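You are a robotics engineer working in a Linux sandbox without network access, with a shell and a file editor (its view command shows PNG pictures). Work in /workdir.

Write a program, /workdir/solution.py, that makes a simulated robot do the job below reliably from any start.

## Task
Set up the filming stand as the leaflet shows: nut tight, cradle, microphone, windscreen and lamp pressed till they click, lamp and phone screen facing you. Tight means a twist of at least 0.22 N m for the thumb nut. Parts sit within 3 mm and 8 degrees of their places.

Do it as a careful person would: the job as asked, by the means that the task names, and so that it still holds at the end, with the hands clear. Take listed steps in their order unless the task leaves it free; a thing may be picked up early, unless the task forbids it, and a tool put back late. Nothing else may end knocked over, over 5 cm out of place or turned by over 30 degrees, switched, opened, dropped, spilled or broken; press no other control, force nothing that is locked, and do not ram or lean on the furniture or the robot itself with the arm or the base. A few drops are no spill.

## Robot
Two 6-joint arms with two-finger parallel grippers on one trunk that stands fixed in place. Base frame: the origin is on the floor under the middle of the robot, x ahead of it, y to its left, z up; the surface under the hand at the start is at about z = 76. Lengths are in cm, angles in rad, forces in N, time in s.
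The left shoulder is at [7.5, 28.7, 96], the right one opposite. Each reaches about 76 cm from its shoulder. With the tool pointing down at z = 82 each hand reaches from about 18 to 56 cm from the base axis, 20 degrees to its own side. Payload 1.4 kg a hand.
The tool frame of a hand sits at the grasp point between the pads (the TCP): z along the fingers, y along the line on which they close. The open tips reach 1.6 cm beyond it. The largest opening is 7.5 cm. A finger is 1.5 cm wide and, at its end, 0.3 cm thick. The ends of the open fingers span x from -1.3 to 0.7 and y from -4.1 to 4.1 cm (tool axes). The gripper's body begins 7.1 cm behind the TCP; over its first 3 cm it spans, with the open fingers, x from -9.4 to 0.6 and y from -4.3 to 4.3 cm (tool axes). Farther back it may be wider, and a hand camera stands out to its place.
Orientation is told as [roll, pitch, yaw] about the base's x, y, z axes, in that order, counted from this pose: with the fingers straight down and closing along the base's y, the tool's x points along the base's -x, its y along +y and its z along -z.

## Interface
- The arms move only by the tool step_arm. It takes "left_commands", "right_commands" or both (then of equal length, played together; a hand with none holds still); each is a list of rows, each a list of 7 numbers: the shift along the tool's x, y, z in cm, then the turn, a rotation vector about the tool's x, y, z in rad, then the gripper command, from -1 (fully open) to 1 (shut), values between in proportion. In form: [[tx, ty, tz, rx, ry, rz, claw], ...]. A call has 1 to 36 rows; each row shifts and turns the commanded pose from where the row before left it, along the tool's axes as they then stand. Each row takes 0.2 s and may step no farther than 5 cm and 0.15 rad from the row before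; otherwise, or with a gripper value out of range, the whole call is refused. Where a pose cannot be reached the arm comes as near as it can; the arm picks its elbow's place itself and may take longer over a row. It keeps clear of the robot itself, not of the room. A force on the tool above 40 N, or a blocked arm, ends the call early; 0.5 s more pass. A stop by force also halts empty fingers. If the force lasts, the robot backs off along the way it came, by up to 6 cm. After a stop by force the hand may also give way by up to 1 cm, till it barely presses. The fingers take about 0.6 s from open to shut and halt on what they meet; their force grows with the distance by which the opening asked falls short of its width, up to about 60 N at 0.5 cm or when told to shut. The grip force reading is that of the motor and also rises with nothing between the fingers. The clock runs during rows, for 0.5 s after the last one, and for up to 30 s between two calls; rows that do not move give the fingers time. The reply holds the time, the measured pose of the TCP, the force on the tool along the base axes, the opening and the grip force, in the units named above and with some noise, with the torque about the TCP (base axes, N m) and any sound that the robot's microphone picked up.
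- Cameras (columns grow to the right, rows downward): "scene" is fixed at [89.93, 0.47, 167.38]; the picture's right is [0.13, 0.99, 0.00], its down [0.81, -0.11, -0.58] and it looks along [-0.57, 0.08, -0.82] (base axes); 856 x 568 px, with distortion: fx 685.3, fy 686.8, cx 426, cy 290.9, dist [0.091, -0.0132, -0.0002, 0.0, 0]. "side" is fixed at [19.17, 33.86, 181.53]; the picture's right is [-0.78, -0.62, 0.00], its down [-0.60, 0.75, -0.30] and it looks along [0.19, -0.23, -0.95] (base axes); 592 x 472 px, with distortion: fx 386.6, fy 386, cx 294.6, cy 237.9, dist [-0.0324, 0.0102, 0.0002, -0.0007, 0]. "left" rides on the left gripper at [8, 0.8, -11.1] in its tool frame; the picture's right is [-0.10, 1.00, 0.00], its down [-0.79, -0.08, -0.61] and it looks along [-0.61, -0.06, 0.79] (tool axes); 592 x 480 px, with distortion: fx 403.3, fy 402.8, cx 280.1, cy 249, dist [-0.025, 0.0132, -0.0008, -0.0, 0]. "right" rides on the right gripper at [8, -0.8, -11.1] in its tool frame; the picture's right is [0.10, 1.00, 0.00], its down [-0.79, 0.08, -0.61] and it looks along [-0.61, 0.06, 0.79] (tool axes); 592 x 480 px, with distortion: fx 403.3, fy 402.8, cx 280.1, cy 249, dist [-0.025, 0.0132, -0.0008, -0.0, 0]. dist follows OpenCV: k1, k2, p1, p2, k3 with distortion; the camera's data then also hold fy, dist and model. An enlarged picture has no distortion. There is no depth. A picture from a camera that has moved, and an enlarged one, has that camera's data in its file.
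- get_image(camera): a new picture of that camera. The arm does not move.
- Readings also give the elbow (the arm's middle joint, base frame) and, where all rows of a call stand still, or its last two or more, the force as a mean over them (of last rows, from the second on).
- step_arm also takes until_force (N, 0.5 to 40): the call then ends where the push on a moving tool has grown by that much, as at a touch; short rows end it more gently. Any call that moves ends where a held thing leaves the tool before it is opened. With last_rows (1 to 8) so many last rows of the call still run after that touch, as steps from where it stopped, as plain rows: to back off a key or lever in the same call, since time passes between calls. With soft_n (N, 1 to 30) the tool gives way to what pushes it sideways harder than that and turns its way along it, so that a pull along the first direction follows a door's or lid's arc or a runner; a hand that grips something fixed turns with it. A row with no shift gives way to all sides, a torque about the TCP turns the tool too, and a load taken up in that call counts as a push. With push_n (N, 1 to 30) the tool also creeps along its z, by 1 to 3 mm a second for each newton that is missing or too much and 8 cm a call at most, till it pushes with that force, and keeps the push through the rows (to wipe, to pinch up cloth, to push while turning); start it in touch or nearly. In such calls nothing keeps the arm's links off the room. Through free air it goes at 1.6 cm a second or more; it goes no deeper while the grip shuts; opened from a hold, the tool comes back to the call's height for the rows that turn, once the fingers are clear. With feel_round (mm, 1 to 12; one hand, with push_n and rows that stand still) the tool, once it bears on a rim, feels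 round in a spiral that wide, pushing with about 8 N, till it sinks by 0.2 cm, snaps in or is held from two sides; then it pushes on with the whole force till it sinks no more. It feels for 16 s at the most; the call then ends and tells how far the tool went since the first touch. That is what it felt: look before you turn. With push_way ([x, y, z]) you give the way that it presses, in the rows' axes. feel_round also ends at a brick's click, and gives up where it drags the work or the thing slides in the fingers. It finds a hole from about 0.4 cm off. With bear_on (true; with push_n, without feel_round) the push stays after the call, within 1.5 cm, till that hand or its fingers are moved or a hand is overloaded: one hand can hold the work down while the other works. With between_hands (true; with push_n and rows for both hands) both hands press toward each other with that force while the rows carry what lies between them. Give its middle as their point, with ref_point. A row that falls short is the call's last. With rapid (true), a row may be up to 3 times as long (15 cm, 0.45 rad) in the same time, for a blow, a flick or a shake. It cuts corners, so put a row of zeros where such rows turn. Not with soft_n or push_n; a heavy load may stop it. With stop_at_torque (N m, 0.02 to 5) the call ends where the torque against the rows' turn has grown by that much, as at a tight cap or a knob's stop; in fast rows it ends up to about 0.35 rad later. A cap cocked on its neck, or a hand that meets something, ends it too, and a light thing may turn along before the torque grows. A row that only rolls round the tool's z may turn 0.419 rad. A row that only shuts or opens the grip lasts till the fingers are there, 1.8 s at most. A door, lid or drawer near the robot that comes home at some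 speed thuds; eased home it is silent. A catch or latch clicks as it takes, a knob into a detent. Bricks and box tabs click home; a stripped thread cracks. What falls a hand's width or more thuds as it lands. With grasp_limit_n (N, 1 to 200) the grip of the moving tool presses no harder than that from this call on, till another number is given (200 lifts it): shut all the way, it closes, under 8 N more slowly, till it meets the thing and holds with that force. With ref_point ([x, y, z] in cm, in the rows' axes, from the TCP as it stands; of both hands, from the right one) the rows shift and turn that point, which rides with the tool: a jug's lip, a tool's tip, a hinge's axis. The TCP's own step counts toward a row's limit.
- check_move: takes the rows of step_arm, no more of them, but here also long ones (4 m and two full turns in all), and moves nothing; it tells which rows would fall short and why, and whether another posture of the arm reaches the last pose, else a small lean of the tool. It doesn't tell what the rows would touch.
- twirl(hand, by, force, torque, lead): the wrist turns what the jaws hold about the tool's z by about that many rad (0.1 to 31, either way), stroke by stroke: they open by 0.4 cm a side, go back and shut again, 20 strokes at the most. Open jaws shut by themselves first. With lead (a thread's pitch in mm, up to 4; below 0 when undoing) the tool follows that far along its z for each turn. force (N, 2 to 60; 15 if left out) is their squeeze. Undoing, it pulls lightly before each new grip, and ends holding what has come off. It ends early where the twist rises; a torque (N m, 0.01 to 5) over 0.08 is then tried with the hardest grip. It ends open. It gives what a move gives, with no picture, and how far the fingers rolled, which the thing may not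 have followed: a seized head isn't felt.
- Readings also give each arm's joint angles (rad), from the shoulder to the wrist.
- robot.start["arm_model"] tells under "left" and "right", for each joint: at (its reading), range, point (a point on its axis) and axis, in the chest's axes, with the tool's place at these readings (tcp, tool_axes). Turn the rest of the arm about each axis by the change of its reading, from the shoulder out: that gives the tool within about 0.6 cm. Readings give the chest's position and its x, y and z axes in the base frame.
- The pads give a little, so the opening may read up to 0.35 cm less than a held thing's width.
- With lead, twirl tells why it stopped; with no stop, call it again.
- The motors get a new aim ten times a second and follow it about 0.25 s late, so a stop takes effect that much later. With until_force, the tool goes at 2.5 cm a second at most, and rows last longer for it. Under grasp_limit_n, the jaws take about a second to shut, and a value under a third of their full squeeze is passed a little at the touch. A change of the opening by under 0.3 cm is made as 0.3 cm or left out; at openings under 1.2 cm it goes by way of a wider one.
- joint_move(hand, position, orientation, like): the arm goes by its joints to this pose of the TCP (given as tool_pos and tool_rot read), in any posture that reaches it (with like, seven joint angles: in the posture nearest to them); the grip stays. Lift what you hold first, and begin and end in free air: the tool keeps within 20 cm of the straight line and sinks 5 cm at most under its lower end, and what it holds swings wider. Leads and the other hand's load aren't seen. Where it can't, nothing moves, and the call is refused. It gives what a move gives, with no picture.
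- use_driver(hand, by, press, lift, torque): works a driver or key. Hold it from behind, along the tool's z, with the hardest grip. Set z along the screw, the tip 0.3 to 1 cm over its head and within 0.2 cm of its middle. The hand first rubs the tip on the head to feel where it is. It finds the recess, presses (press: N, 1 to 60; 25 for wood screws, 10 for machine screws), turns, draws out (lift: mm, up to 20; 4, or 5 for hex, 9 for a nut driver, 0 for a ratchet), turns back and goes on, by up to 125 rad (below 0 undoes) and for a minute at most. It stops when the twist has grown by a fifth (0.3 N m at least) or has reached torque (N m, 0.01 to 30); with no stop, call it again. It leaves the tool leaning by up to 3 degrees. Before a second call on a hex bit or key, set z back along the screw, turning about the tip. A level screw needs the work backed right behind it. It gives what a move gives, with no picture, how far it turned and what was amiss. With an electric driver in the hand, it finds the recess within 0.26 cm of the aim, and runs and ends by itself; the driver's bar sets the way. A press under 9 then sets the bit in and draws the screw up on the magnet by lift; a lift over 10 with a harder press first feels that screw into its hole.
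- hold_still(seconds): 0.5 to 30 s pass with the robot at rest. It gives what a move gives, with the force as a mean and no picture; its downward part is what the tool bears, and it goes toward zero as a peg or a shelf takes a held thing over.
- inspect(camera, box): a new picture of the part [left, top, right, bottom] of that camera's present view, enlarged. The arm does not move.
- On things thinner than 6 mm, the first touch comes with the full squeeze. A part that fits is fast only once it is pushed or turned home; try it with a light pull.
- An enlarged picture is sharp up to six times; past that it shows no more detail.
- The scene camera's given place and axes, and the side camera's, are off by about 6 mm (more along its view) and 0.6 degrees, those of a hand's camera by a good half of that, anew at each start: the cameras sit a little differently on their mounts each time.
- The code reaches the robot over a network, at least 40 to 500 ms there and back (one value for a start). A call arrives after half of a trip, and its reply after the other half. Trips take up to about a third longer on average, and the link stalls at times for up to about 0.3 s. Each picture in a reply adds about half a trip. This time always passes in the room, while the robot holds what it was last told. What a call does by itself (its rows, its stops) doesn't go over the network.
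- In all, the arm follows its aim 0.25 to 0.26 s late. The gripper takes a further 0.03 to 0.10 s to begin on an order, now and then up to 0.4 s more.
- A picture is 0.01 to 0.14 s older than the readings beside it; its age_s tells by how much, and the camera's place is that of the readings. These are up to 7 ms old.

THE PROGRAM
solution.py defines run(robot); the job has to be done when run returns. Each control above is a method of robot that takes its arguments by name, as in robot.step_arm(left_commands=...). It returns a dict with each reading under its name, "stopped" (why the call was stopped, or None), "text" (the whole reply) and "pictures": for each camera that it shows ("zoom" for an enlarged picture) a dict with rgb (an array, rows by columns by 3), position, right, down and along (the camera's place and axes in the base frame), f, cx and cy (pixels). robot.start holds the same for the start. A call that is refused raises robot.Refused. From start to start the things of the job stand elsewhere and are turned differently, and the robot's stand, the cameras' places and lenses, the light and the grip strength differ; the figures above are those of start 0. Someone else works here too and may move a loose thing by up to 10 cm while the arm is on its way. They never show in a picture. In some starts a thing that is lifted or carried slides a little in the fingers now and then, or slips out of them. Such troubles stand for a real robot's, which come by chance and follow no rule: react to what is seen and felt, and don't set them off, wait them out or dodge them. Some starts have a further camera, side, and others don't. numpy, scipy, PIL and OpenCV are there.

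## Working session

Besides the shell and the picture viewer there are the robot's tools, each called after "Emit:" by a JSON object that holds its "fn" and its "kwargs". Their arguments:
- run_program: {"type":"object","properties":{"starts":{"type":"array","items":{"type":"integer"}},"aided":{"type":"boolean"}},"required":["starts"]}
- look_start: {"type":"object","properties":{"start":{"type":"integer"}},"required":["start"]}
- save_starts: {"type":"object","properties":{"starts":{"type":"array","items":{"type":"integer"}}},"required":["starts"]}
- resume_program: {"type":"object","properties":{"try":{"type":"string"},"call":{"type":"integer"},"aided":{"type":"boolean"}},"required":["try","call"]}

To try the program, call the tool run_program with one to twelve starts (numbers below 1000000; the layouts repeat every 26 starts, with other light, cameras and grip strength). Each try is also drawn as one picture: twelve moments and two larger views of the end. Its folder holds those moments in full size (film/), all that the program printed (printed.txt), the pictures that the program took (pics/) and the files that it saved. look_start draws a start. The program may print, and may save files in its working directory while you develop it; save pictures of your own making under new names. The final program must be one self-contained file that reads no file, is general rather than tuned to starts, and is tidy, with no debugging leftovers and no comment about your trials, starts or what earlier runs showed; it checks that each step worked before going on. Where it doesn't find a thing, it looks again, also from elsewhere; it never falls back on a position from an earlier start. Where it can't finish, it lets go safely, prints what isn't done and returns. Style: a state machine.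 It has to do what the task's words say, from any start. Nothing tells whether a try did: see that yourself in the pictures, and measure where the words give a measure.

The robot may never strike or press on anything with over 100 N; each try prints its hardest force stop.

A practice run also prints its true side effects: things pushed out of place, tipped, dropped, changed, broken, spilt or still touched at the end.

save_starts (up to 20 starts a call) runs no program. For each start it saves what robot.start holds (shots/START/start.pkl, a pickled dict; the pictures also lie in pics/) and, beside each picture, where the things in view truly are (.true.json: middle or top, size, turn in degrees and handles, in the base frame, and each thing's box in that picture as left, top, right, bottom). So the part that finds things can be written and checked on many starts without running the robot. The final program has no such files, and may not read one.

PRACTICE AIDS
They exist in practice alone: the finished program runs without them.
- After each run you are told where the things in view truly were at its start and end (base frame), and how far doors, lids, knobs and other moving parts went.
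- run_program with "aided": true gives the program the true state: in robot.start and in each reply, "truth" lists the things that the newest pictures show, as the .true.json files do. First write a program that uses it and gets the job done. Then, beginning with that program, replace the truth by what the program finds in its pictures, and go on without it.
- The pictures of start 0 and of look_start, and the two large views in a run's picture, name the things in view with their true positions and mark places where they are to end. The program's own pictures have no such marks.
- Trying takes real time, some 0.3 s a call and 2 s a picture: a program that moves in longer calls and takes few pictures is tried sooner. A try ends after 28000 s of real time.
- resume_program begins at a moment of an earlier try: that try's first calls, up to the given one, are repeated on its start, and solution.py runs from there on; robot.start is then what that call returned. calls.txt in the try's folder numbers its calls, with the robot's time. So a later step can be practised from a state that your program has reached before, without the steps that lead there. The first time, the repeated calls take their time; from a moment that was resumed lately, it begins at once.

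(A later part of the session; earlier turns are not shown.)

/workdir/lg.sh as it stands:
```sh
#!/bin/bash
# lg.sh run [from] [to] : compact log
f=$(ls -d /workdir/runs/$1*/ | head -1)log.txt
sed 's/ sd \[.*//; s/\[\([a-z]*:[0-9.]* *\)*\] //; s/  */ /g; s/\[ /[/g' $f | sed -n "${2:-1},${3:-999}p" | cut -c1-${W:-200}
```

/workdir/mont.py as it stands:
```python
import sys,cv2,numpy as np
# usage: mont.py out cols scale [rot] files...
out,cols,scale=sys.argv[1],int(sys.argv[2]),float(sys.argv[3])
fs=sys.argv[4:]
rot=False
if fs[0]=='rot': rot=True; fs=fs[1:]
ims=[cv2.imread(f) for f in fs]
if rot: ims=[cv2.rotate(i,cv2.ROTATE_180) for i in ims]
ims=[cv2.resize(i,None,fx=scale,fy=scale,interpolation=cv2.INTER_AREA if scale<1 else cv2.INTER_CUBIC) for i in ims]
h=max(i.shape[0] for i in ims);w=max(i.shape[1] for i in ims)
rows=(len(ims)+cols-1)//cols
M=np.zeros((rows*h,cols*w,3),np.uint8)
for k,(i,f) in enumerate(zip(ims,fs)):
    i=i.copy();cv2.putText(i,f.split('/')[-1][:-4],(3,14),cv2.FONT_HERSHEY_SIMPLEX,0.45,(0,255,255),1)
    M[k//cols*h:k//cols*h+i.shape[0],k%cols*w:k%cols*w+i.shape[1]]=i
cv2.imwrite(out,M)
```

View /workdir/v/m.png

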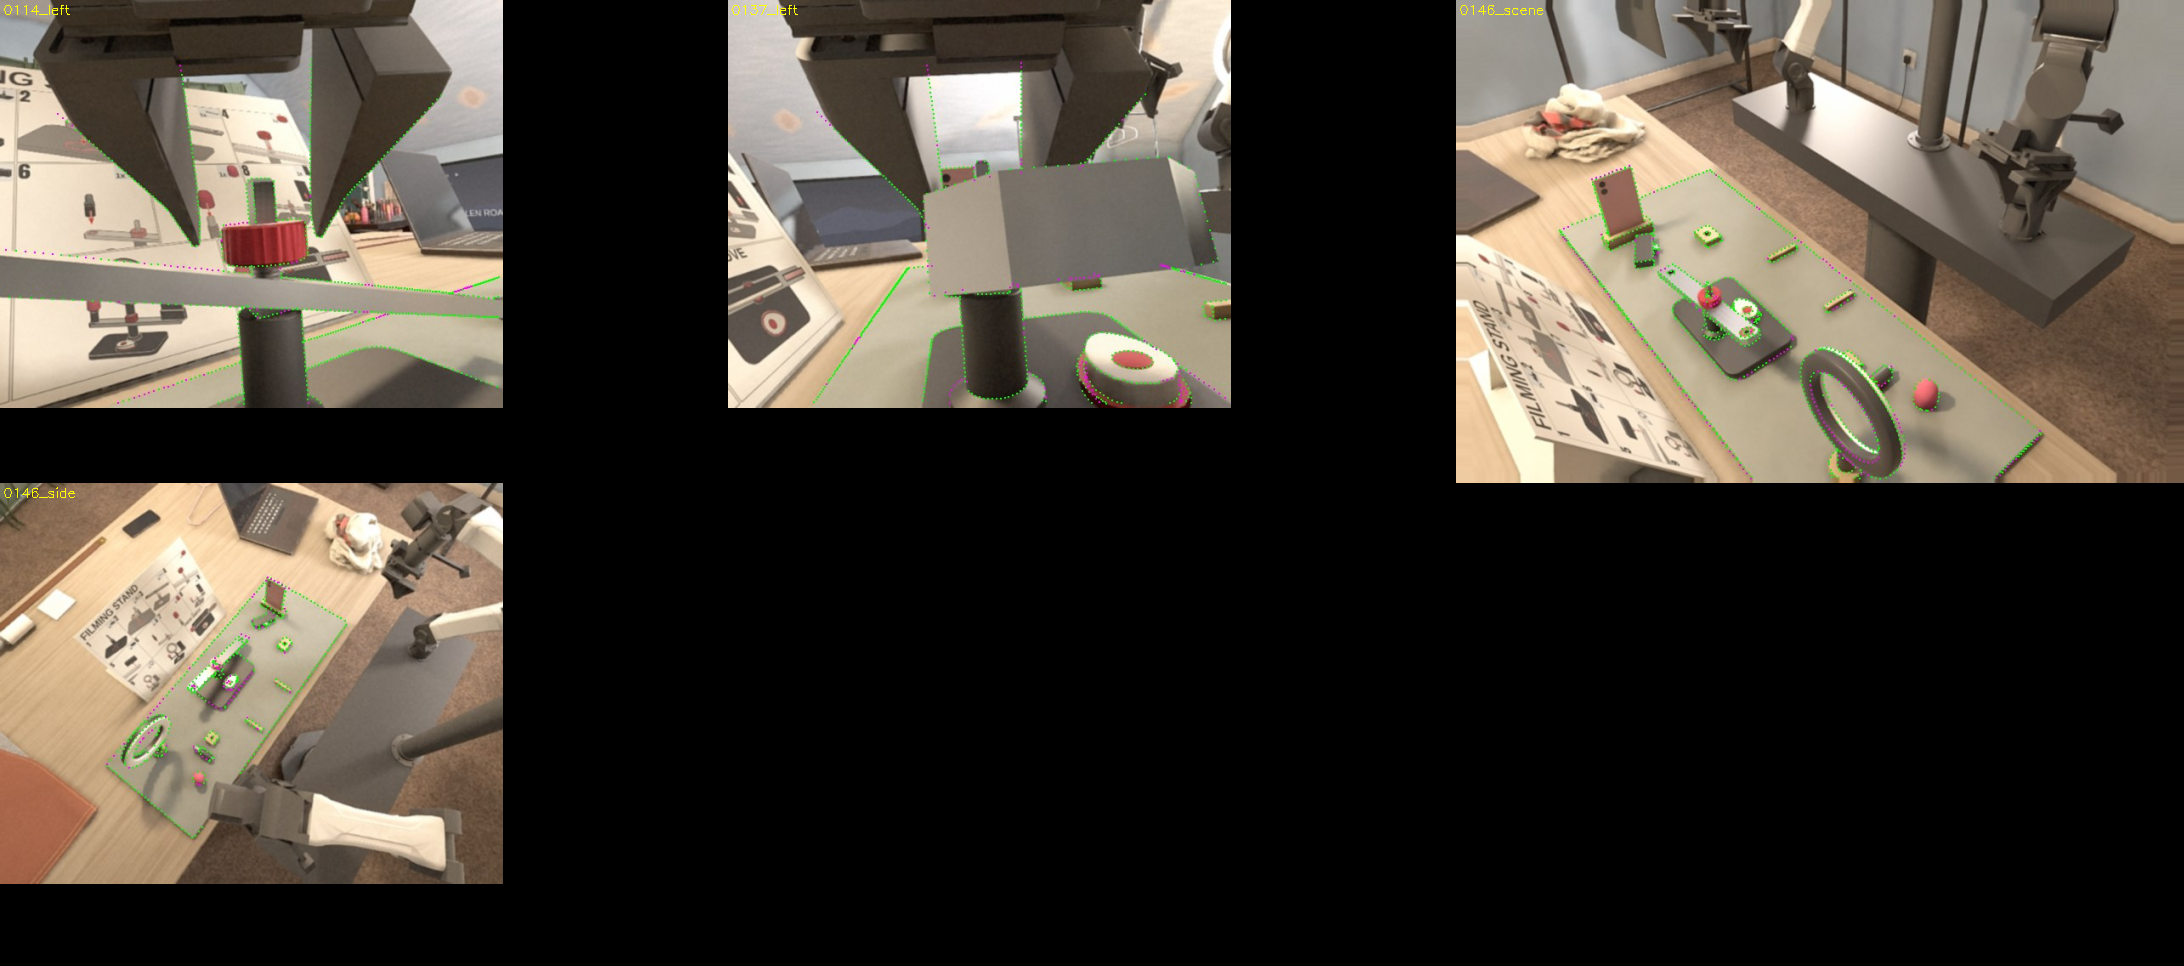

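```bash
cd /workdir && ./lg.sh 027_start5 1 999 | grep -n -B7 -A3 "fell short" | cut -c1-210 | head -60; ./lg.sh 027_start5 1 40 | cut -c1-170
```

```text
101-== 141 nut plan clock 300 real 1160 cpu 175
102- route L3.5[-0.3 0.4 2. ] [22.5 -19. 78.9] h-60 l24 > [44.4 15.6 87. ] h-45 l24 cost 0.8
103-== 141 nut pick clock 300 real 1160 cpu 176
104- 145 see nut 0.65 togrip [-7. -0.3 -71.2]mm [-0.5 -0.5 0.9]
105- 147 settle False in 2 err [0.3 -1.8 1.1] 0.4deg margin 0.64
106- 148 see nut 0.81 togrip [-1.4 -1.1 -21.1]mm [-0.4 0.5 -0.6]
107- >> 149 left hand out of reach, approached as far as the arm can: row 4 (row 4: the arm would meet the robot's body; short by 0.6 cm and 0.0 rad)
108: !! SETBACK the left hand fell short
109-== 150 nut recover clock 320 real 1178 cpu 177
110-== 152 nut plan clock 324 real 1182 cpu 177
111- route L3.5[0. 0.5 2. ] [22.5 -18.7 79. ] h-90 l24 > [44.4 15.6 86.9] h-45 l24 cost 0.8
--
179- 267 settle True in 3 err [-0. -0.7 -0.3] 0.8deg margin 0.77
180- 268 grip right 0.0 45 -> 3.12 40.8
181- 271 see cradle 0.69 v59 inhand 
182-== 271 cradle plan clock 660 real 1703 cpu 195
183- route R3.2[-1.2 3. 1.6] [41.4 -6.8 81.5] h66 l11 > [32.1 12.3 91.6] h20 l71 ^ L1.6[-0. -2.2 2.5] [34.7 8.9 94.9] h-91 l50 > [44.2 -0.4 86.2] h-94 l15 cost 10.1
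184-== 271 cradle hand_over clock 660 real 1704 cpu 196
185- >> 272 right hand out of reach, approached as far as the arm can: row 21 (row 21: the arm would meet the robot's body; short by 1.9 cm and 0.07 rad)
186: !! SETBACK the right hand fell short
187-== 273 cradle recover clock 670 real 1716 cpu 196
188- 274 grip right 0.0 45 -> 3.12 40.4
189-== 274 cradle plan clock 672 real 1718 cpu 196
--
228- 330 grip left 0.0 45 -> 1.98 41.4
229- 333 see microphone 0.71 v197 inhand 
230-== 333 microphone plan clock 792 real 1926 cpu 214
231- route L2.1[-1. 0. 1.9] [36.2 31.7 81.8] h27 l23 > [25.8 -2.7 78.8] h-31 l24 _ R2.1[-1. 0. 2.7] [26.4 -3.1 78.8] h151 l15 > [44.2 25.3 86.4] h28 l75 cost 8.4
232-== 333 microphone set_down clock 792 real 1927 cpu 216
233- 336 see microphone 0.64 v197 inhand [-0.4 0. -0.5]mm [-0.1 -0.2 -0. ]
234- >> 337 left hand out of reach, approached as far as the arm can: row 4 (row 4: the arm would meet the robot's body; short by 0.5 cm and 0.0 rad)
235: !! SETBACK the left hand fell short
236-== 338 microphone recover clock 810 real 1948 cpu 217
237- 339 grip left 0.0 45 -> 1.98 41.4
238-== 340 microphone plan clock 814 real 1952 cpu 217
239- route L2.1[-0.9 0. 2. ] [25.8 -2.6 83.4] h-31 l24 > [25.8 -2.7 78.8] h-31 l24 _ R2.1[-1. 0. 2.7] [26.4 -3.1 78.8] h151 l15 > [44.1 25.3 86.4] h28 l75 cost 10.1
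240-== 340 microphone set_down clock 814 real 1954 cpu 218
241- 342 see microphone 0.62 v197 inhand [-0.3 -0. -0.4]mm [-0.1 0.3 -0.1]
242- >> 343 left hand out of reach, approached as far as the arm can: row 4 (row 4: the arm would meet the robot's body; short by 0.4 cm and 0.0 rad)
243: !! SETBACK the left hand fell short
244-== 344 microphone recover clock 822 real 1963 cpu 219
245- 345 grip left 0.0 45 -> 1.98 41.4
246-== 346 microphone plan clock 826 real 1968 cpu 219
247- route L2.1[-0.9 0. 2. ] [25.7 -2.8 83.2] h-32 l24 > [25.8 -2.8 78.7] h-31 l24 _ R2.1[-1. 0. 2.7] [26.4 -3.1 78.8] h151 l15 > [44.1 25.3 86.4] h28 l75 cost 11.7
248-== 346 microphone set_down clock 826 real 1969 cpu 221
249- 348 see microphone 0.65 v197 inhand [-0.3 0.1 -0.4]mm [0.1 0.1 -0.7]
250- >> 349 left hand out of reach, approached as far as the arm can: row 4 (row 4: the arm would meet the robot's body; short by 0.5 cm and 0.0 rad)
251: !! SETBACK the left hand fell short
252-== 350 microphone recover clock 834 real 1980 cpu 222
253- 351 grip left 0.0 45 -> 1.98 41.5
254-== 352 microphone plan clock 838 real 1985 cpu 222
255- route L2.1[-0.9 -0. 2. ] [26. -2.8 83.5] h-30 l24 > [25.8 -2.8 78.7] h-30 l24 _ R2.1[-1. 0. 2.7] [26.4 -3.1 78.8] h151 l15 > [44.1 25.3 86.4] h28 l75 cost 13.3
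256-== 352 microphone set_down clock 838 real 1987 cpu 224
257- 354 see microphone 0.66 v197 inhand [-0.2 0. -0.3]mm [0. 0.2 -0.1]
258- >> 355 left hand out of reach, approached as far as the arm can: row 4 (row 4: the arm would meet the robot's body; short by 0.6 cm and 0.0 rad)
259: !! SETBACK the left hand fell short
260-== 356 microphone recover clock 846 real 1998 cpu 225
261- 357 grip left 0.0 45 -> 1.98 41.1
262-== 358 microphone plan clock 850 real 2002 cpu 225
263- route L2.1[-0.9 -0. 2.1] [25.9 -2.8 83.5] h-29 l24 > [25.9 -2.8 78.7] h-29 l24 _ R2.1[-1. 0. 2.7] [26.4 -3.1 78.8] h151 l15 > [44.1 25.3 86.3] h28 l75 cost 15.0
== 0 remote survey clock 0 real 0 cpu 0
 find [0.61 0.7 0.7 0.73] win 0.68 [33. 40.6] nut 0.81 [22.8 -19.2] rem 0.72 [45.4 -23.1] cra 0.73 [38.8 -8.3] mic 0.46 [34.6 31.3]
== 6 remote plan clock 15 real 197 cpu 36
 route R3.3[-0. 1.4 2. ] [44.4 -24. 78.9] h43 l44 > [44.6 1.2 78.9] h0 l44 _ L3.3[-0. 1.4 2. ] [44.6 1.2 78.9] h0 l44 > [39.2 16.6 80.4] h-90 l44 cost 6.3
== 6 remote pick clock 15 real 197 cpu 36
 10 see remote 0.83 v50 togrip [-9.1 0.4 -68.9]mm [0.2 1.2 0.2]
 11 settle True in 1 err [0. -0.3 0.8] 0.3deg margin 0.70
 12 see remote 0.80 v82 togrip [-0.4 -0.4 -28.4]mm [-0.3 0.3 0.4]
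 14 settle False in 2 err [3.1 0.5 1.5] 0.8deg margin 0.74
 15 see remote 0.76 v113 togrip [-3.1 -1.9 0.6]mm [0.4 -0.4 -0.3]
 18 settle False in 3 err [1.8 -0.3 0.4] 0.8deg margin 0.73
 19 grip right 0.0 20 -> 3.21 18.7
 21 see remote 0.65 v124 inhand 
== 21 remote plan clock 71 real 807 cpu 151
 route R3.3[0. 1.2 2. ] [44.4 -24.1 81.8] h42 l44 > [44.8 1.2 78.8] h-1 l44 _ L3.3[-0. 1.4 2. ] [44.6 1.2 78.9] h0 l44 > [39.2 16.6 80.3] h-90 l44 cost 6.0
== 21 remote set_down clock 71 real 808 cpu 152
 24 see remote 0.61 v137 inhand [-0.1 0.4 0. ]mm [0. -0.4 0.2]
 26 settle False in 2 err [-1.9 -1.1 -1.6] 0.6deg margin 0.77
 27 push rows 3 F [1.1 1.4 2.2] M [-0.07 0.03 -0.03] w 3.21 off [68.3 -139. -12.9]
 30 see remote 0.76 v165 togrip [-10. -0.4 -66.1]mm [0.5 0.5 0.3]
== 30 remote plan clock 96 real 835 cpu 154
 route L3.3[-0. 1.4 2. ] [44.8 1.5 78.9] h1 l44 > [39.3 16.8 80.3] h-90 l44 cost 1.2
== 30 remote pick clock 96 real 835 cpu 154
 37 see remote 0.79 v165 togrip [-10. 4.3 -63.1]mm [-1.2 1.5 0.5]
 39 settle True in 2 err [-1.3 0.2 -0.6] 0.5deg margin 0.79
 40 see remote 0.64 v165 togrip [1. 2.2 -28.6]mm [0.3 0.5 0.1]
 42 settle True in 2 err [1.1 -0.5 0.3] 0.6deg margin 0.81
 43 see remote 0.64 v165 togrip [-0.2 -1.8 0.6]mm [0.1 0.5 0.5]
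 44 settle True in 1 err [0.2 -0.8 -0.8] 0.8deg margin 0.81
 45 grip left 0.0 20 -> 3.21 18.3
 48 see remote 0.57 v165 inhand 
== 48 remote plan clock 138 real 874 cpu 157
 route L3.3[-0. 1.3 1.9] [44.6 1.5 81.4] h1 l43 > [39.3 16.6 80.1] h-89 l44 cost 1.0
== 48 remote seat clock 138 real 874 cpu 157
 52 see remote 0.61 v165 inhand [0.2 0.3 -0. ]mm [-0.3 -0.7 1.4] toseat [2.2 1.1 36.1]mm [-0.3 -0.4 1.4]
 55 settle False in 3 err [-0.9 -1.3 1.7] 0.3deg margin 0.61
 57 see remote 0.68 v165 inhand [0. 0.3 0.1]mm [0. 0.1 0.3] toseat [0.6 0.5 8.6]mm [-0.2 0.1 0.4]
 59 settle False in 2 err [-1.8 -0.3 -0.6] 0.5deg margin 0.61
 60 push rows 4 F [-1. 0.5 2.8] M [-0.02 0.04 0. ] w 3.21 off [-0.9 -0.4 0.5]
 61 see remote 0.63 v165 inhand [-0.6 -3.9 -0.4]mm [0.9 -0. 0.6] toseat [-0.8 -4. 0.7]mm [0.7 0.3 0.4]
```

```bash
cd /workdir && ./lg.sh 027_start3 1 999 | grep -n "^==\|SETB\|>>\|route" | cut -c1-220 | head -50
```

```text
1:== 0 remote survey clock 0 real 0 cpu 0
3:== 6 remote plan clock 15 real 197 cpu 35
4: route R3.3[-0. 0.6 2.2] [32.9 -37.8 79. ] h-178 l0 > [30.8 -21.4 79. ] h165 l0 _ L3.3[-0. 1.4 2. ] [30.4 -20.7 78.9] h-59 l44 > [44. 1.7 80.3] h-89 l44 cost 5.8
5:== 6 remote pick clock 15 real 197 cpu 35
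7:== 11 remote plan clock 54 real 207 cpu 37
8: route R3.3[-0. 0.6 2.2] [33.1 -37.8 79. ] h3 l0 > [31. -21.3 79. ] h170 l0 _ L3.3[-0. 1.4 2. ] [30.5 -20.6 78.8] h-59 l44 > [44.1 1.7 80.3] h-89 l44 cost 5.8
9:== 11 remote pick clock 54 real 208 cpu 37
18:== 24 remote plan clock 99 real 810 cpu 164
19: route R3.3[0. 0.5 2. ] [33.5 -37.8 81.9] h-24 l0 > [38.7 -13.4 78.8] h-22 l2 _ L3.3[-0. 1.4 2. ] [38. -13. 78.8] h-29 l44 > [44.2 1.7 80.3] h-89 l44 cost 5.7
20:== 24 remote set_down clock 99 real 811 cpu 164
25:== 31 remote plan clock 116 real 829 cpu 165
26: route L3.3[-0. 1.4 2. ] [38.1 -13.1 78.8] h-30 l44 > [44.4 1.9 80.3] h-89 l44 cost 1.2
27:== 31 remote pick clock 116 real 829 cpu 165
36:== 44 remote plan clock 144 real 856 cpu 168
37: route L3.3[0. 1.2 2.2] [38.1 -13. 81.4] h-30 l43 > [44.4 1.7 80.3] h-89 l44 cost 0.8
38:== 44 remote seat clock 144 real 856 cpu 168
45:== 56 remote release clock 161 real 885 cpu 171
47:== 60 bar plan clock 166 real 892 cpu 172
48: route L3.0[-0. 0.6 0.9] [30. 1.8 78.7] h-89 l34 > [49.9 1.2 83.7] h-89 l34 cost 1.4
49:== 60 bar pick clock 166 real 892 cpu 173
58:== 74 bar plan clock 186 real 917 cpu 175
59: route L3.0[0. 0.6 0.9] [29.5 2.5 80.9] h-91 l32 > [49.9 1.3 83.6] h-89 l33 cost 0.8
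60:== 74 bar seat clock 186 real 917 cpu 175
70:== 90 bar release clock 215 real 971 cpu 178
72:== 94 nut plan clock 220 real 979 cpu 179
73: route R3.5[-0.6 0.2 2. ] [56.7 -8.3 78.6] h-13 l34 > [49.4 0.1 86.7] h46 l34 cost 1.3
74:== 94 nut pick clock 220 real 980 cpu 179
84:== 113 nut plan clock 257 real 1018 cpu 183
85: route R3.5[-0.7 0.2 2. ] [56.6 -8.1 80.9] h-15 l33 > [49.5 0.3 86.7] h46 l34 cost 0.6
86:== 113 nut seat clock 257 real 1018 cpu 183
87: >> 114 stopped in row 6 (right hand): the held thing left the tool; the commanded pose is now the measured one
88: !! SETBACK stopped in row 6 (right hand): the held thing left the tool; the commanded pose is now the measured one
89:== 114 nut recover clock 261 real 1022 cpu 183
91:== 115 nut plan clock 262 real 1023 cpu 183
92:== 115 nut search clock 262 real 1023 cpu 183
94:== 120 nut plan clock 270 real 1035 cpu 185
95: route R3.5[-0.5 0.1 2. ] [55.3 -5.3 78.7] h-14 l24 > [49.5 0.5 86.8] h31 l24 cost 3.6
96:== 120 nut pick clock 270 real 1035 cpu 185
106:== 139 nut plan clock 304 real 1075 cpu 189
107: route R3.5[-0.5 0.2 1.8] [55. -5.5 80.6] h-13 l23 > [49.6 0.4 86.6] h47 l23 cost 2.5
108:== 139 nut seat clock 304 real 1076 cpu 189
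117:== 155 nut tighten clock 333 real 1125 cpu 192
188:== 275 nut release clock 650 real 1669 cpu 199
190:== 279 cradle plan clock 654 real 1676 cpu 200
191: route R3.2[-1.2 -2.8 1.6] [44. -43.2 78.6] h-86 l24 > [33.5 -0.2 78.7] h32 l24 _ L3.2[-1.1 -3.2 1.6] [33.9 0.1 78.7] h166 l0 > [49.2 -16.2 83.9] h2 l89 cost 11.0
192:== 279 cradle pick clock 654 real 1679 cpu 203
201:== 294 cradle plan clock 685 real 1712 cpu 206
202: route R3.2[-1.1 -2.8 1.6] [43.7 -43.1 81.4] h-87 l24 > [33.5 -0.2 78.6] h32 l23 _ L3.2[-1.1 -3.2 1.6] [33.8 0.1 78.6] h168 l0 > [49.2 -16.2 83.9] h2 l89 cost 11.4
203:== 294 cradle set_down clock 685 real 1714 cpu 208
208:== 303 cradle plan clock 709 real 1748 cpu 210
```

```bash
cd /workdir && ./lg.sh 027_start3 203 300 | cut -c1-170; echo; ./lg.sh 027_start3 126 135 | cut -c1-170;  ./lg.sh 027_start3 160 190 | cut -c1-170
```

```text
== 294 cradle set_down clock 685 real 1714 cpu 208
 297 see cradle 0.69 v151 inhand [-0.1 0.1 -0.1]mm [-0. -0.4 -0.2]
 299 settle False in 2 err [-1.7 -1.2 -1.3] 0.4deg margin 1.01
 300 push rows 3 F [-1.8 -2.6 2.8] M [0.04 0.01 0.02] w 3.12 off [180.9 -97. -60.7]
 303 see cradle 0.62 v151 togrip [-10.9 1.4 -66.5]mm [0.8 -0.3 -0.2]
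== 303 cradle plan clock 709 real 1748 cpu 210
 route L3.2[-1.1 -3.2 1.6] [33.7 -0.1 78.6] h161 l1 > [49.1 -16.2 83.8] h2 l89 cost 5.8
== 303 cradle pick clock 709 real 1749 cpu 210
 308 see cradle 0.66 v151 togrip [-3. 1. -70.3]mm [0.2 -1.1 -0. ]
 309 settle True in 1 err [0.9 -0.4 1.4] 0.5deg margin 0.67
 310 see cradle 0.56 v151 togrip [-2. -1.4 -24.2]mm [0.4 -0.6 -0.3]
 311 settle True in 1 err [0.4 0.3 1. ] 0.5deg margin 0.74
 312 see cradle 0.48 v151 togrip [-0.7 -0.8 -0.9]mm [0.1 -0.4 0.2]
 312 settle True in 0 err [1. -0.3 0.9] 0.4deg margin 0.74
 313 grip left 0.0 45 -> 3.12 39.4
 316 see cradle 0.65 v151 inhand 
== 316 cradle plan clock 737 real 1781 cpu 213
 route L3.2[-1. -3.3 1.6] [33.3 0.1 81.4] h149 l2 > [49.2 -16.2 83.8] h2 l90 cost 5.6
== 316 cradle seat clock 737 real 1782 cpu 213
 320 see cradle 0.82 v151 inhand [1.1 -0.6 0.1]mm [0.1 -0.5 -0.2] toseat [3.5 2.4 34.2]mm [1.1 -0.7 -0.8]
 323 settle False in 3 err [1.6 -2.7 8. ] 1.5deg margin 0.21
 326 see cradle 0.52 v151 inhand [-0.1 0.2 0.1]mm [-0. -0.4 0.3] toseat [-2.3 0.6 12.2]mm [-0.7 -1.1 -0.4]
 328 settle False in 2 err [-0.3 0.1 2.3] 1.5deg margin 0.21
 329 push rows 4 F [-2.3 4.2 3.3] M [0.06 -0.06 -0.01] w 3.12 off [2.6 1.1 14.3]
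 330 push rows 20 F [2.4 -1.8 0.5] M [0.12 -0.05 -0.02] w 3.12 off [2. -2. 16.3]
 331 push rows 20 F [1.2 -2.6 1. ] M [0.16 -0.07 0.01] w 3.12 off [1.8 -2.3 16.1]
 332 push rows 2 F [1.1 -2.2 -1.1] M [0.02 0. -0.03] w 3.12 off [1.1 0.2 17.2]
 334 see cradle 0.68 v151 inhand [-0.2 0.1 0.2]mm [0.2 -0.8 1.3] toseat [-0.4 3.4 12.2]mm [0.4 0.2 -0.3]
 337 settle False in 3 err [2. -1.2 1.1] 1.0deg margin 0.22
 340 see cradle 0.51 v151 inhand [-0. -0.1 -0. ]mm [-0.2 0. -0.6] toseat [1. 0.9 13.5]mm [-0.1 0.4 -1. ]
 342 settle False in 2 err [0.4 -0.7 -0.7] 1.2deg margin 0.22
 343 push rows 5 F [-1.9 4.2 3.9] M [0.06 0. -0.02] w 3.12 off [1.6 -3. 13.4]
 344 push rows 20 F [-0.3 3.3 2.8] M [0.12 0.02 0.02] w 3.12 off [2.2 -3.7 15.4]
 345 push rows 20 F [-1.4 0.9 3.2] M [0.1 -0.06 -0.04] w 3.12 off [1.9 -3.7 15.1]
 346 push rows 2 F [-0.8 1. 0.5] M [0. -0.02 -0.03] w 3.12 off [1.8 -2.4 16.7]
 348 see cradle 0.70 v151 inhand [0.2 -0. 0.1]mm [0. -0.5 -0.6] toseat [0.7 -0.3 12.7]mm [1. 0.2 -1.3]
 351 settle False in 3 err [1.2 -1.6 0.2] 0.6deg margin 0.19
 354 see cradle 0.53 v151 inhand [0. 0.1 0. ]mm [-0.1 -0. -1. ] toseat [0.9 0. 14. ]mm [0.6 0.1 0.2]
 356 settle False in 2 err [2.1 -0.7 0.7] 1.0deg margin 0.19
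 357 push rows 6 F [-0.5 1.9 2.7] M [0. -0.01 0.04] w 3.12 off [1.6 -2.2 13.6]
 358 push rows 20 F [0.3 1.9 0.7] M [0.11 -0.01 -0.01] w 3.12 off [1.7 -1.1 15.3]
 359 push rows 20 F [2.2 -3.5 0.7] M [0.14 -0.05 -0.02] w 3.12 off [1.8 -2.4 15. ]
 360 push rows 2 F [1.1 -1.9 -0.9] M [-0.01 -0.01 -0.04] w 3.12 off [1. -0.4 17.1]
 362 see cradle 0.72 v151 inhand [0. 0.3 0. ]mm [-0. 0. -0.4] toseat [-0.3 1.5 13. ]mm [0.4 0.3 -0.1]
 365 settle True in 3 err [0.5 0.3 -0.1] 0.7deg margin 0.19
 368 see cradle 0.56 v151 inhand [-0.2 0.2 -0. ]mm [0.1 0.1 0.4] toseat [-0.1 0.9 14. ]mm [-0.6 0.7 0.4]
 370 settle False in 2 err [0.9 -1.1 2.4] 0.5deg margin 0.19
 371 push rows 6 F [-1.1 2.7 3.2] M [0.06 0.01 0.03] w 3.12 off [1.2 -2.5 13.5]
 372 push rows 20 F [0. -1.7 0.9] M [0.13 -0.02 -0.02] w 3.12 off [1.4 -1.2 14.5]
 373 push rows 20 F [0.6 -1.3 2.6] M [0.15 -0.07 0. ] w 3.12 off [1.1 -1.5 14.3]
 374 push rows 2 F [-1.4 4. 2.3] M [0.01 -0.02 -0.04] w 3.12 off [0.7 -0.3 15.2]
 376 see cradle 0.72 v151 inhand [-0.1 -0. 0.1]mm [0. -0. 0.3] toseat [-0.1 1.5 12.6]mm [0.8 0.1 -0.1]
 !! SETBACK it does not go into its place
== 376 cradle recover clock 852 real 2044 cpu 226
 377 grip left 0.0 45 -> 3.12 39.4
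== 378 cradle plan clock 857 real 2052 cpu 226
 route L3.2[-1. -3.3 1.6] [49.4 -16.2 85.7] h3 l88 > [49.3 -16.3 83.9] h3 l88 cost 6.3
== 378 cradle seat clock 857 real 2052 cpu 227
 381 see cradle 0.76 v151 inhand [0.5 -0.2 -0.1]mm [0.2 0.4 0.2] toseat [1.5 1.5 34.2]mm [0.3 0.6 -0. ]
 384 settle False in 3 err [1.1 -2.4 4. ] 0.6deg margin 0.20
 387 see cradle 0.55 v151 inhand [-0.1 0.1 0.1]mm [-0.3 -0.5 -0.8] toseat [-1.3 1.1 12.8]mm [-0.3 -0.4 0.1]
 389 settle False in 2 err [-0.7 -0.8 2.2] 0.7deg margin 0.20
 390 push rows 4 F [-2.9 4.5 5. ] M [0.07 -0.01 0. ] w 3.12 off [2.9 1.2 13.9]
 391 push rows 20 F [1.9 -4.5 0.9] M [0.09 -0.01 0.02] w 3.12 off [1.9 -2.1 15.9]
 392 push rows 20 F [2.9 -5.9 0.8] M [0.12 -0.12 -0.02] w 3.12 off [1.3 -2.7 15.8]
 393 push rows 2 F [1.8 -2.1 -0.9] M [0.06 0. 0. ] w 3.12 off [1.4 -1.6 17.3]
 395 see cradle 0.66 v151 inhand [-0.4 0.2 0. ]mm [0.4 0.1 1.7] toseat [0.1 -1.9 12.5]mm [-0.1 -0. -0.4]
 398 settle False in 3 err [-1.1 1.2 -1. ] 1.1deg margin 0.18
 401 see cradle 0.52 v151 inhand [-0.2 -0.2 0. ]mm [0.2 0.1 1.1] toseat [-1.6 1.1 12.9]mm [0.9 0.3 0.6]
 403 settle False in 2 err [-1.1 0. -1.1] 0.6deg margin 0.19
 404 push rows 4 F [-2.5 3.1 4.9] M [0.12 0.02 0. ] w 3.12 off [2. 1.4 11.9]
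 405 push rows 20 F [1.6 -4. 0.9] M [0.19 -0.03 0.01] w 3.12 off [1.4 -1.6 14.6]
 406 push rows 20 F [-0.1 -0.4 1.4] M [0.15 -0.02 -0.01] w 3.12 off [1.1 -2.6 14.1]
 407 push rows 2 F [1.8 -4. -0.5] M [0.04 0. 0.01] w 3.12 off [0.9 -1.6 15.6]
 409 see cradle 0.70 v151 inhand [0.3 -0.2 0. ]mm [-0.3 -0.3 -0.5] toseat [0.2 -0.6 12.8]mm [-0.3 0.1 -0.3]
 412 settle True in 3 err [0.3 0. 1.5] 0.5deg margin 0.20
 415 see cradle 0.54 v151 inhand [0.1 -0.1 -0. ]mm [0.1 0. -0.1] toseat [-0.2 -1.2 15.1]mm [-0.3 -0. 0.1]
 417 settle False in 2 err [0.2 -1.8 0.4] 0.3deg margin 0.20
 418 push rows 5 F [-0.7 2.8 5.2] M [0.07 0. 0.04] w 3.12 off [2.8 -0. 11.8]
 419 push rows 20 F [1.9 -2.6 1.7] M [0.1 -0.05 0. ] w 3.12 off [1.2 -2.6 13.6]
 420 push rows 20 F [-0.7 1.6 3.5] M [0.1 -0.06 0.03] w 3.12 off [1.6 -1.6 13.5]
 421 push rows 2 F [0.5 -0.9 -0.6] M [0.01 0. -0.02] w 3.12 off [0.1 -0.9 15.3]
 423 see cradle 0.70 v151 inhand [0.1 0. 0. ]mm [-0.1 -0. -0.2] toseat [-0.5 -0.5 13. ]mm [-0.6 -0. -0.3]
 426 settle False in 3 err [-0.1 -1.4 -2.3] 0.4deg margin 0.21
 429 see cradle 0.52 v151 inhand [-0.1 0.1 0. ]mm [0. -0.1 -0.1] toseat [-0.4 -0.9 12.7]mm [0.1 -0.1 -0.4]
 431 settle False in 2 err [0.5 -1.9 2.9] 1.0deg margin 0.20
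 432 push rows 7 F [-1.8 2.9 4.3] M [0.09 -0.03 0.03] w 3.12 off [2.8 0.2 12.2]
 433 push rows 20 F [1.7 -2.5 0.6] M [0.12 0. 0.04] w 3.12 off [0.5 -1.1 14.3]
 434 push rows 20 F [2.3 -3.3 3.3] M [0.18 -0.07 0.01] w 3.12 off [0.5 -1.4 14.2]
 435 push rows 2 F [2.1 -3.8 -2.6] M [-0.01 0. -0.03] w 3.12 off [0.5 -1.1 15.7]
 437 see cradle 0.73 v151 inhand [0. 0.1 0. ]mm [0.1 0. 0.1] toseat [-0.2 2.1 12.6]mm [0.4 0.1 -0.9]
 !! SETBACK it does not go into its place
== 437 cradle recover clock 957 real 2306 cpu 239
 438 grip left 0.0 45 -> 3.12 38.5
== 439 cradle plan clock 962 real 2314 cpu 239
 route L3.2[-1.1 -3.3 1.6] [49.3 -16.1 85.6] h1 l87 > [49.3 -16.3 83.9] h2 l88 cost 7.8
== 439 cradle seat clock 962 real 2314 cpu 239
 442 see cradle 0.75 v151 inhand [0.5 -0.5 -0.1]mm [0.1 0.4 -0.1] toseat [2.1 0.4 34.5]mm [0.5 0.7 0.1]

 177 grip left 0.0 9 -> 3.36 12.1
 178 push rows 22 F [-5.9 2.3 0.6] M [-0.05 -0.07 0.08] w 3.36 off [0. 0.1 9.7]
 181 grip left 0.0 9 -> 3.44 9.2
 182 push rows 22 F [-4.4 1.8 -0.2] M [0.01 -0.06 0.05] w 3.4 off [0. 0.1 9. ]
 185 grip left 0.0 9 -> 3.44 12.2
 186 push rows 22 F [-4.9 1.5 0.3] M [-0.04 -0.15 0.03] w 3.44 off [0. 0.1 8.3]
 189 grip left 0.0 9 -> 3.36 9.3
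 190 push rows 22 F [-5.5 2.5 0.3] M [0.04 0.02 0.01] w 3.36 off [0. 0.1 7.7]
 192 see nut 0.75 toseat [0. -0.1 7. ]mm [0.1 0. 5.4]
 195 grip left 0.0 9 -> 3.44 9.5
 243 push rows 2 F [-1.5 2.7 0.4] M [-0.22 0.1 0.09] w 3.32 off [0. -0.2 0.2]
 244 push rows 2 F [0. 1.8 0.2] M [-0.29 0.23 0.06] w 3.32 off [0. -0.2 0.2]
 245 push rows 2 F [1. 0.5 0.1] M [-0.2 0.48 0.07] w 3.32 off [0. -0.2 0.2]
 246 push rows 2 F [0.3 2. 0.1] M [-0.1 0.41 0.05] w 3.32 off [0. -0.2 0.2]
 247 push rows 2 F [-0.8 1.2 0.1] M [-0.11 0.4 0.11] w 3.32 off [0. -0.2 0.2]
 248 push rows 2 F [-0.6 2.3 0.3] M [-0.11 0.41 0.07] w 3.32 off [0. -0.2 0.2]
 249 push rows 2 F [0.8 1. -0.6] M [-0.09 0.49 0.09] w 3.32 off [0. -0.2 0.2]
 250 push rows 2 F [0. 1.7 0.9] M [-0.11 0.59 0.05] w 3.32 off [0. -0.2 0.2]
 251 push rows 2 F [1. 2.4 0.2] M [-0.03 0.57 0.1 ] w 3.32 off [0. -0.2 0.2]
 252 push rows 2 F [1.2 0.7 -0.6] M [0. 0.63 0.08] w 3.32 off [0. -0.2 0.2]
 253 push rows 2 F [-0.7 3.6 -0.1] M [-0.21 0.34 0.09] w 3.32 off [0. -0.2 0.2]
 254 push rows 2 F [-0.7 1.1 -0.3] M [0.05 0.6 0.11] w 3.32 off [0. -0.2 0.2]
 255 push rows 2 F [-0.3 1.2 -0.8] M [0.03 0.73 0.06] w 3.32 off [0. -0.2 0.2]
 256 push rows 2 F [0. 0.9 0.8] M [0.06 0.71 0.07] w 3.32 off [0. -0.2 0.2]
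 257 push rows 2 F [1. -0.8 0.3] M [0.05 0.64 0.1 ] w 3.32 off [0. -0.2 0.2]
 258 push rows 2 F [-0.9 1.5 0. ] M [0. 0.52 0.05] w 3.32 off [0. -0.2 0.2]
 259 push rows 2 F [0.1 1.2 0.1] M [0.09 0.66 0.07] w 3.32 off [0. -0.2 0.2]
 260 push rows 2 F [-0.2 1.1 -0.6] M [-0.04 0.53 0.07] w 3.32 off [0. -0.2 0.2]
 261 push rows 1 F [-1.5 0.2 -0.5] M [-0.01 0.18 0.01] w 3.32 off [0. -0.2 0.2]
 264 grip left 0.0 9 -> 3.44 6.6
 265 push rows 22 F [-4.8 0.8 -0.1] M [0.04 0.04 0.14] w 3.36 off [0. -0.2 0.2]
 267 see nut 0.64 toseat [-0.2 -0.3 -0.1]mm [-0.2 0.1 5.3]
 270 grip left 0.0 45 -> 3.36 39.8
 271 push rows 2 F [-3.3 1.4 -0.7] M [-0.1 -0.15 0.18] w 3.32 off [-0.2 -0.3 -0.1]
 272 push rows 2 F [-2.2 1.5 -0.1] M [-0.05 0.05 0.24] w 3.32 off [-0.2 -0.3 -0.1]
 273 push rows 2 F [-2.7 1.8 0.3] M [-0.14 0. 0.38] w 3.32 off [-0.2 -0.3 -0.1]
 274 push rows 2 F [0.2 0.4 -0.1] M [-0.13 0.09 0.45] w 3.32 off [-0.2 -0.3 -0.1]
 275 push rows 1 F [-3.4 1. 0.2] M [0. -0.05 0.02] w 3.32 off [-0.2 -0.3 -0.1]
== 275 nut release clock 650 real 1669 cpu 199
 279 see nut 0.70 toseat [-0.5 -0.3 -0.1]mm [-0.6 0.2 5.5]
== 279 cradle plan clock 654 real 1676 cpu 200
```

```bash
cd /workdir && ls runs/027_start3/ov/032[06]* runs/027_start3/ov/0334*; python3 mont.py v/m.png 3 0.9 runs/027_start3/ov/0320_* runs/027_start3/ov/0326_* runs/027_start3/ov/0334_*; ./lg.sh 027_start3 1 999 | grep -n "^==\|SETB\|>>\|route" | cut -c1-200 | tail -42 | head -32
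```

```text
runs/027_start3/ov/0320_left.jpg
runs/027_start3/ov/0320_scene.jpg
runs/027_start3/ov/0326_left.jpg
runs/027_start3/ov/0326_scene.jpg
runs/027_start3/ov/0326_side.jpg
runs/027_start3/ov/0334_left.jpg
runs/027_start3/ov/0334_scene.jpg
338:== 500 cradle seat clock 1067 real 2573 cpu 252
372: !! SETBACK it does not go into its place
373:== 559 cradle recover clock 1166 real 2808 cpu 266
375:== 561 cradle plan clock 1172 real 2816 cpu 266
376: route L3.2[-0.9 -3.9 1.5] [49.1 -16.4 84.6] h1 l86 > [49.5 -17. 83.9] h4 l88 cost 12.7
377:== 561 cradle seat clock 1172 real 2817 cpu 267
411: !! SETBACK it does not go into its place
412:== 620 cradle recover clock 1272 real 3057 cpu 278
414:== 622 cradle plan clock 1276 real 3064 cpu 278
415: route L3.2[-1. -3.3 1.6] [49.1 -16.1 86. ] h2 l88 > [49.4 -16.4 84. ] h2 l89 cost 12.1
416:== 622 cradle seat clock 1276 real 3065 cpu 279
450:== 681 cradle press clock 1373 real 3317 cpu 290
453: >> 684 heard: snap
456:== 685 cradle release clock 1382 real 3336 cpu 290
458: !! SETBACK it did not stay in its place
459:== 689 cradle recover clock 1385 real 3344 cpu 291
460:== 689 cradle plan clock 1385 real 3344 cpu 291
461: route R1.6[-0. -0.4 2.5] [50.9 -13.1 86. ] h99 l17 > [50.4 -13.5 85.1] h95 l20 cost 2.7
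462:== 689 cradle pick clock 1385 real 3344 cpu 291
471:== 708 cradle plan clock 1428 real 3392 cpu 295
472: route R1.6[0. -0.4 2.5] [51.1 -13.1 86.1] h107 l16 > [50.4 -13.5 85.1] h92 l20 cost 1.2
473:== 708 cradle seat clock 1428 real 3392 cpu 295
507: !! SETBACK it does not go into its place
508:== 767 cradle recover clock 1526 real 3676 cpu 308
510: >> 769 heard: pop
511:== 769 cradle plan clock 1531 real 3684 cpu 308
512: route R1.6[0. -0.4 2.5] [49.5 -14.3 88.5] h96 l19 > [50. -13.6 85.1] h94 l20 cost 2.7
513:== 769 cradle seat clock 1531 real 3684 cpu 308
547: !! SETBACK it does not go into its place
548:== 828 cradle recover clock 1629 real 3963 cpu 319
550:== 830 cradle plan clock 1634 real 3972 cpu 319
551: route R1.6[0. -0.3 2.4] [49.5 -14. 87.6] h93 l19 > [49.6 -13.6 85.1] h93 l20 cost 4.1
```

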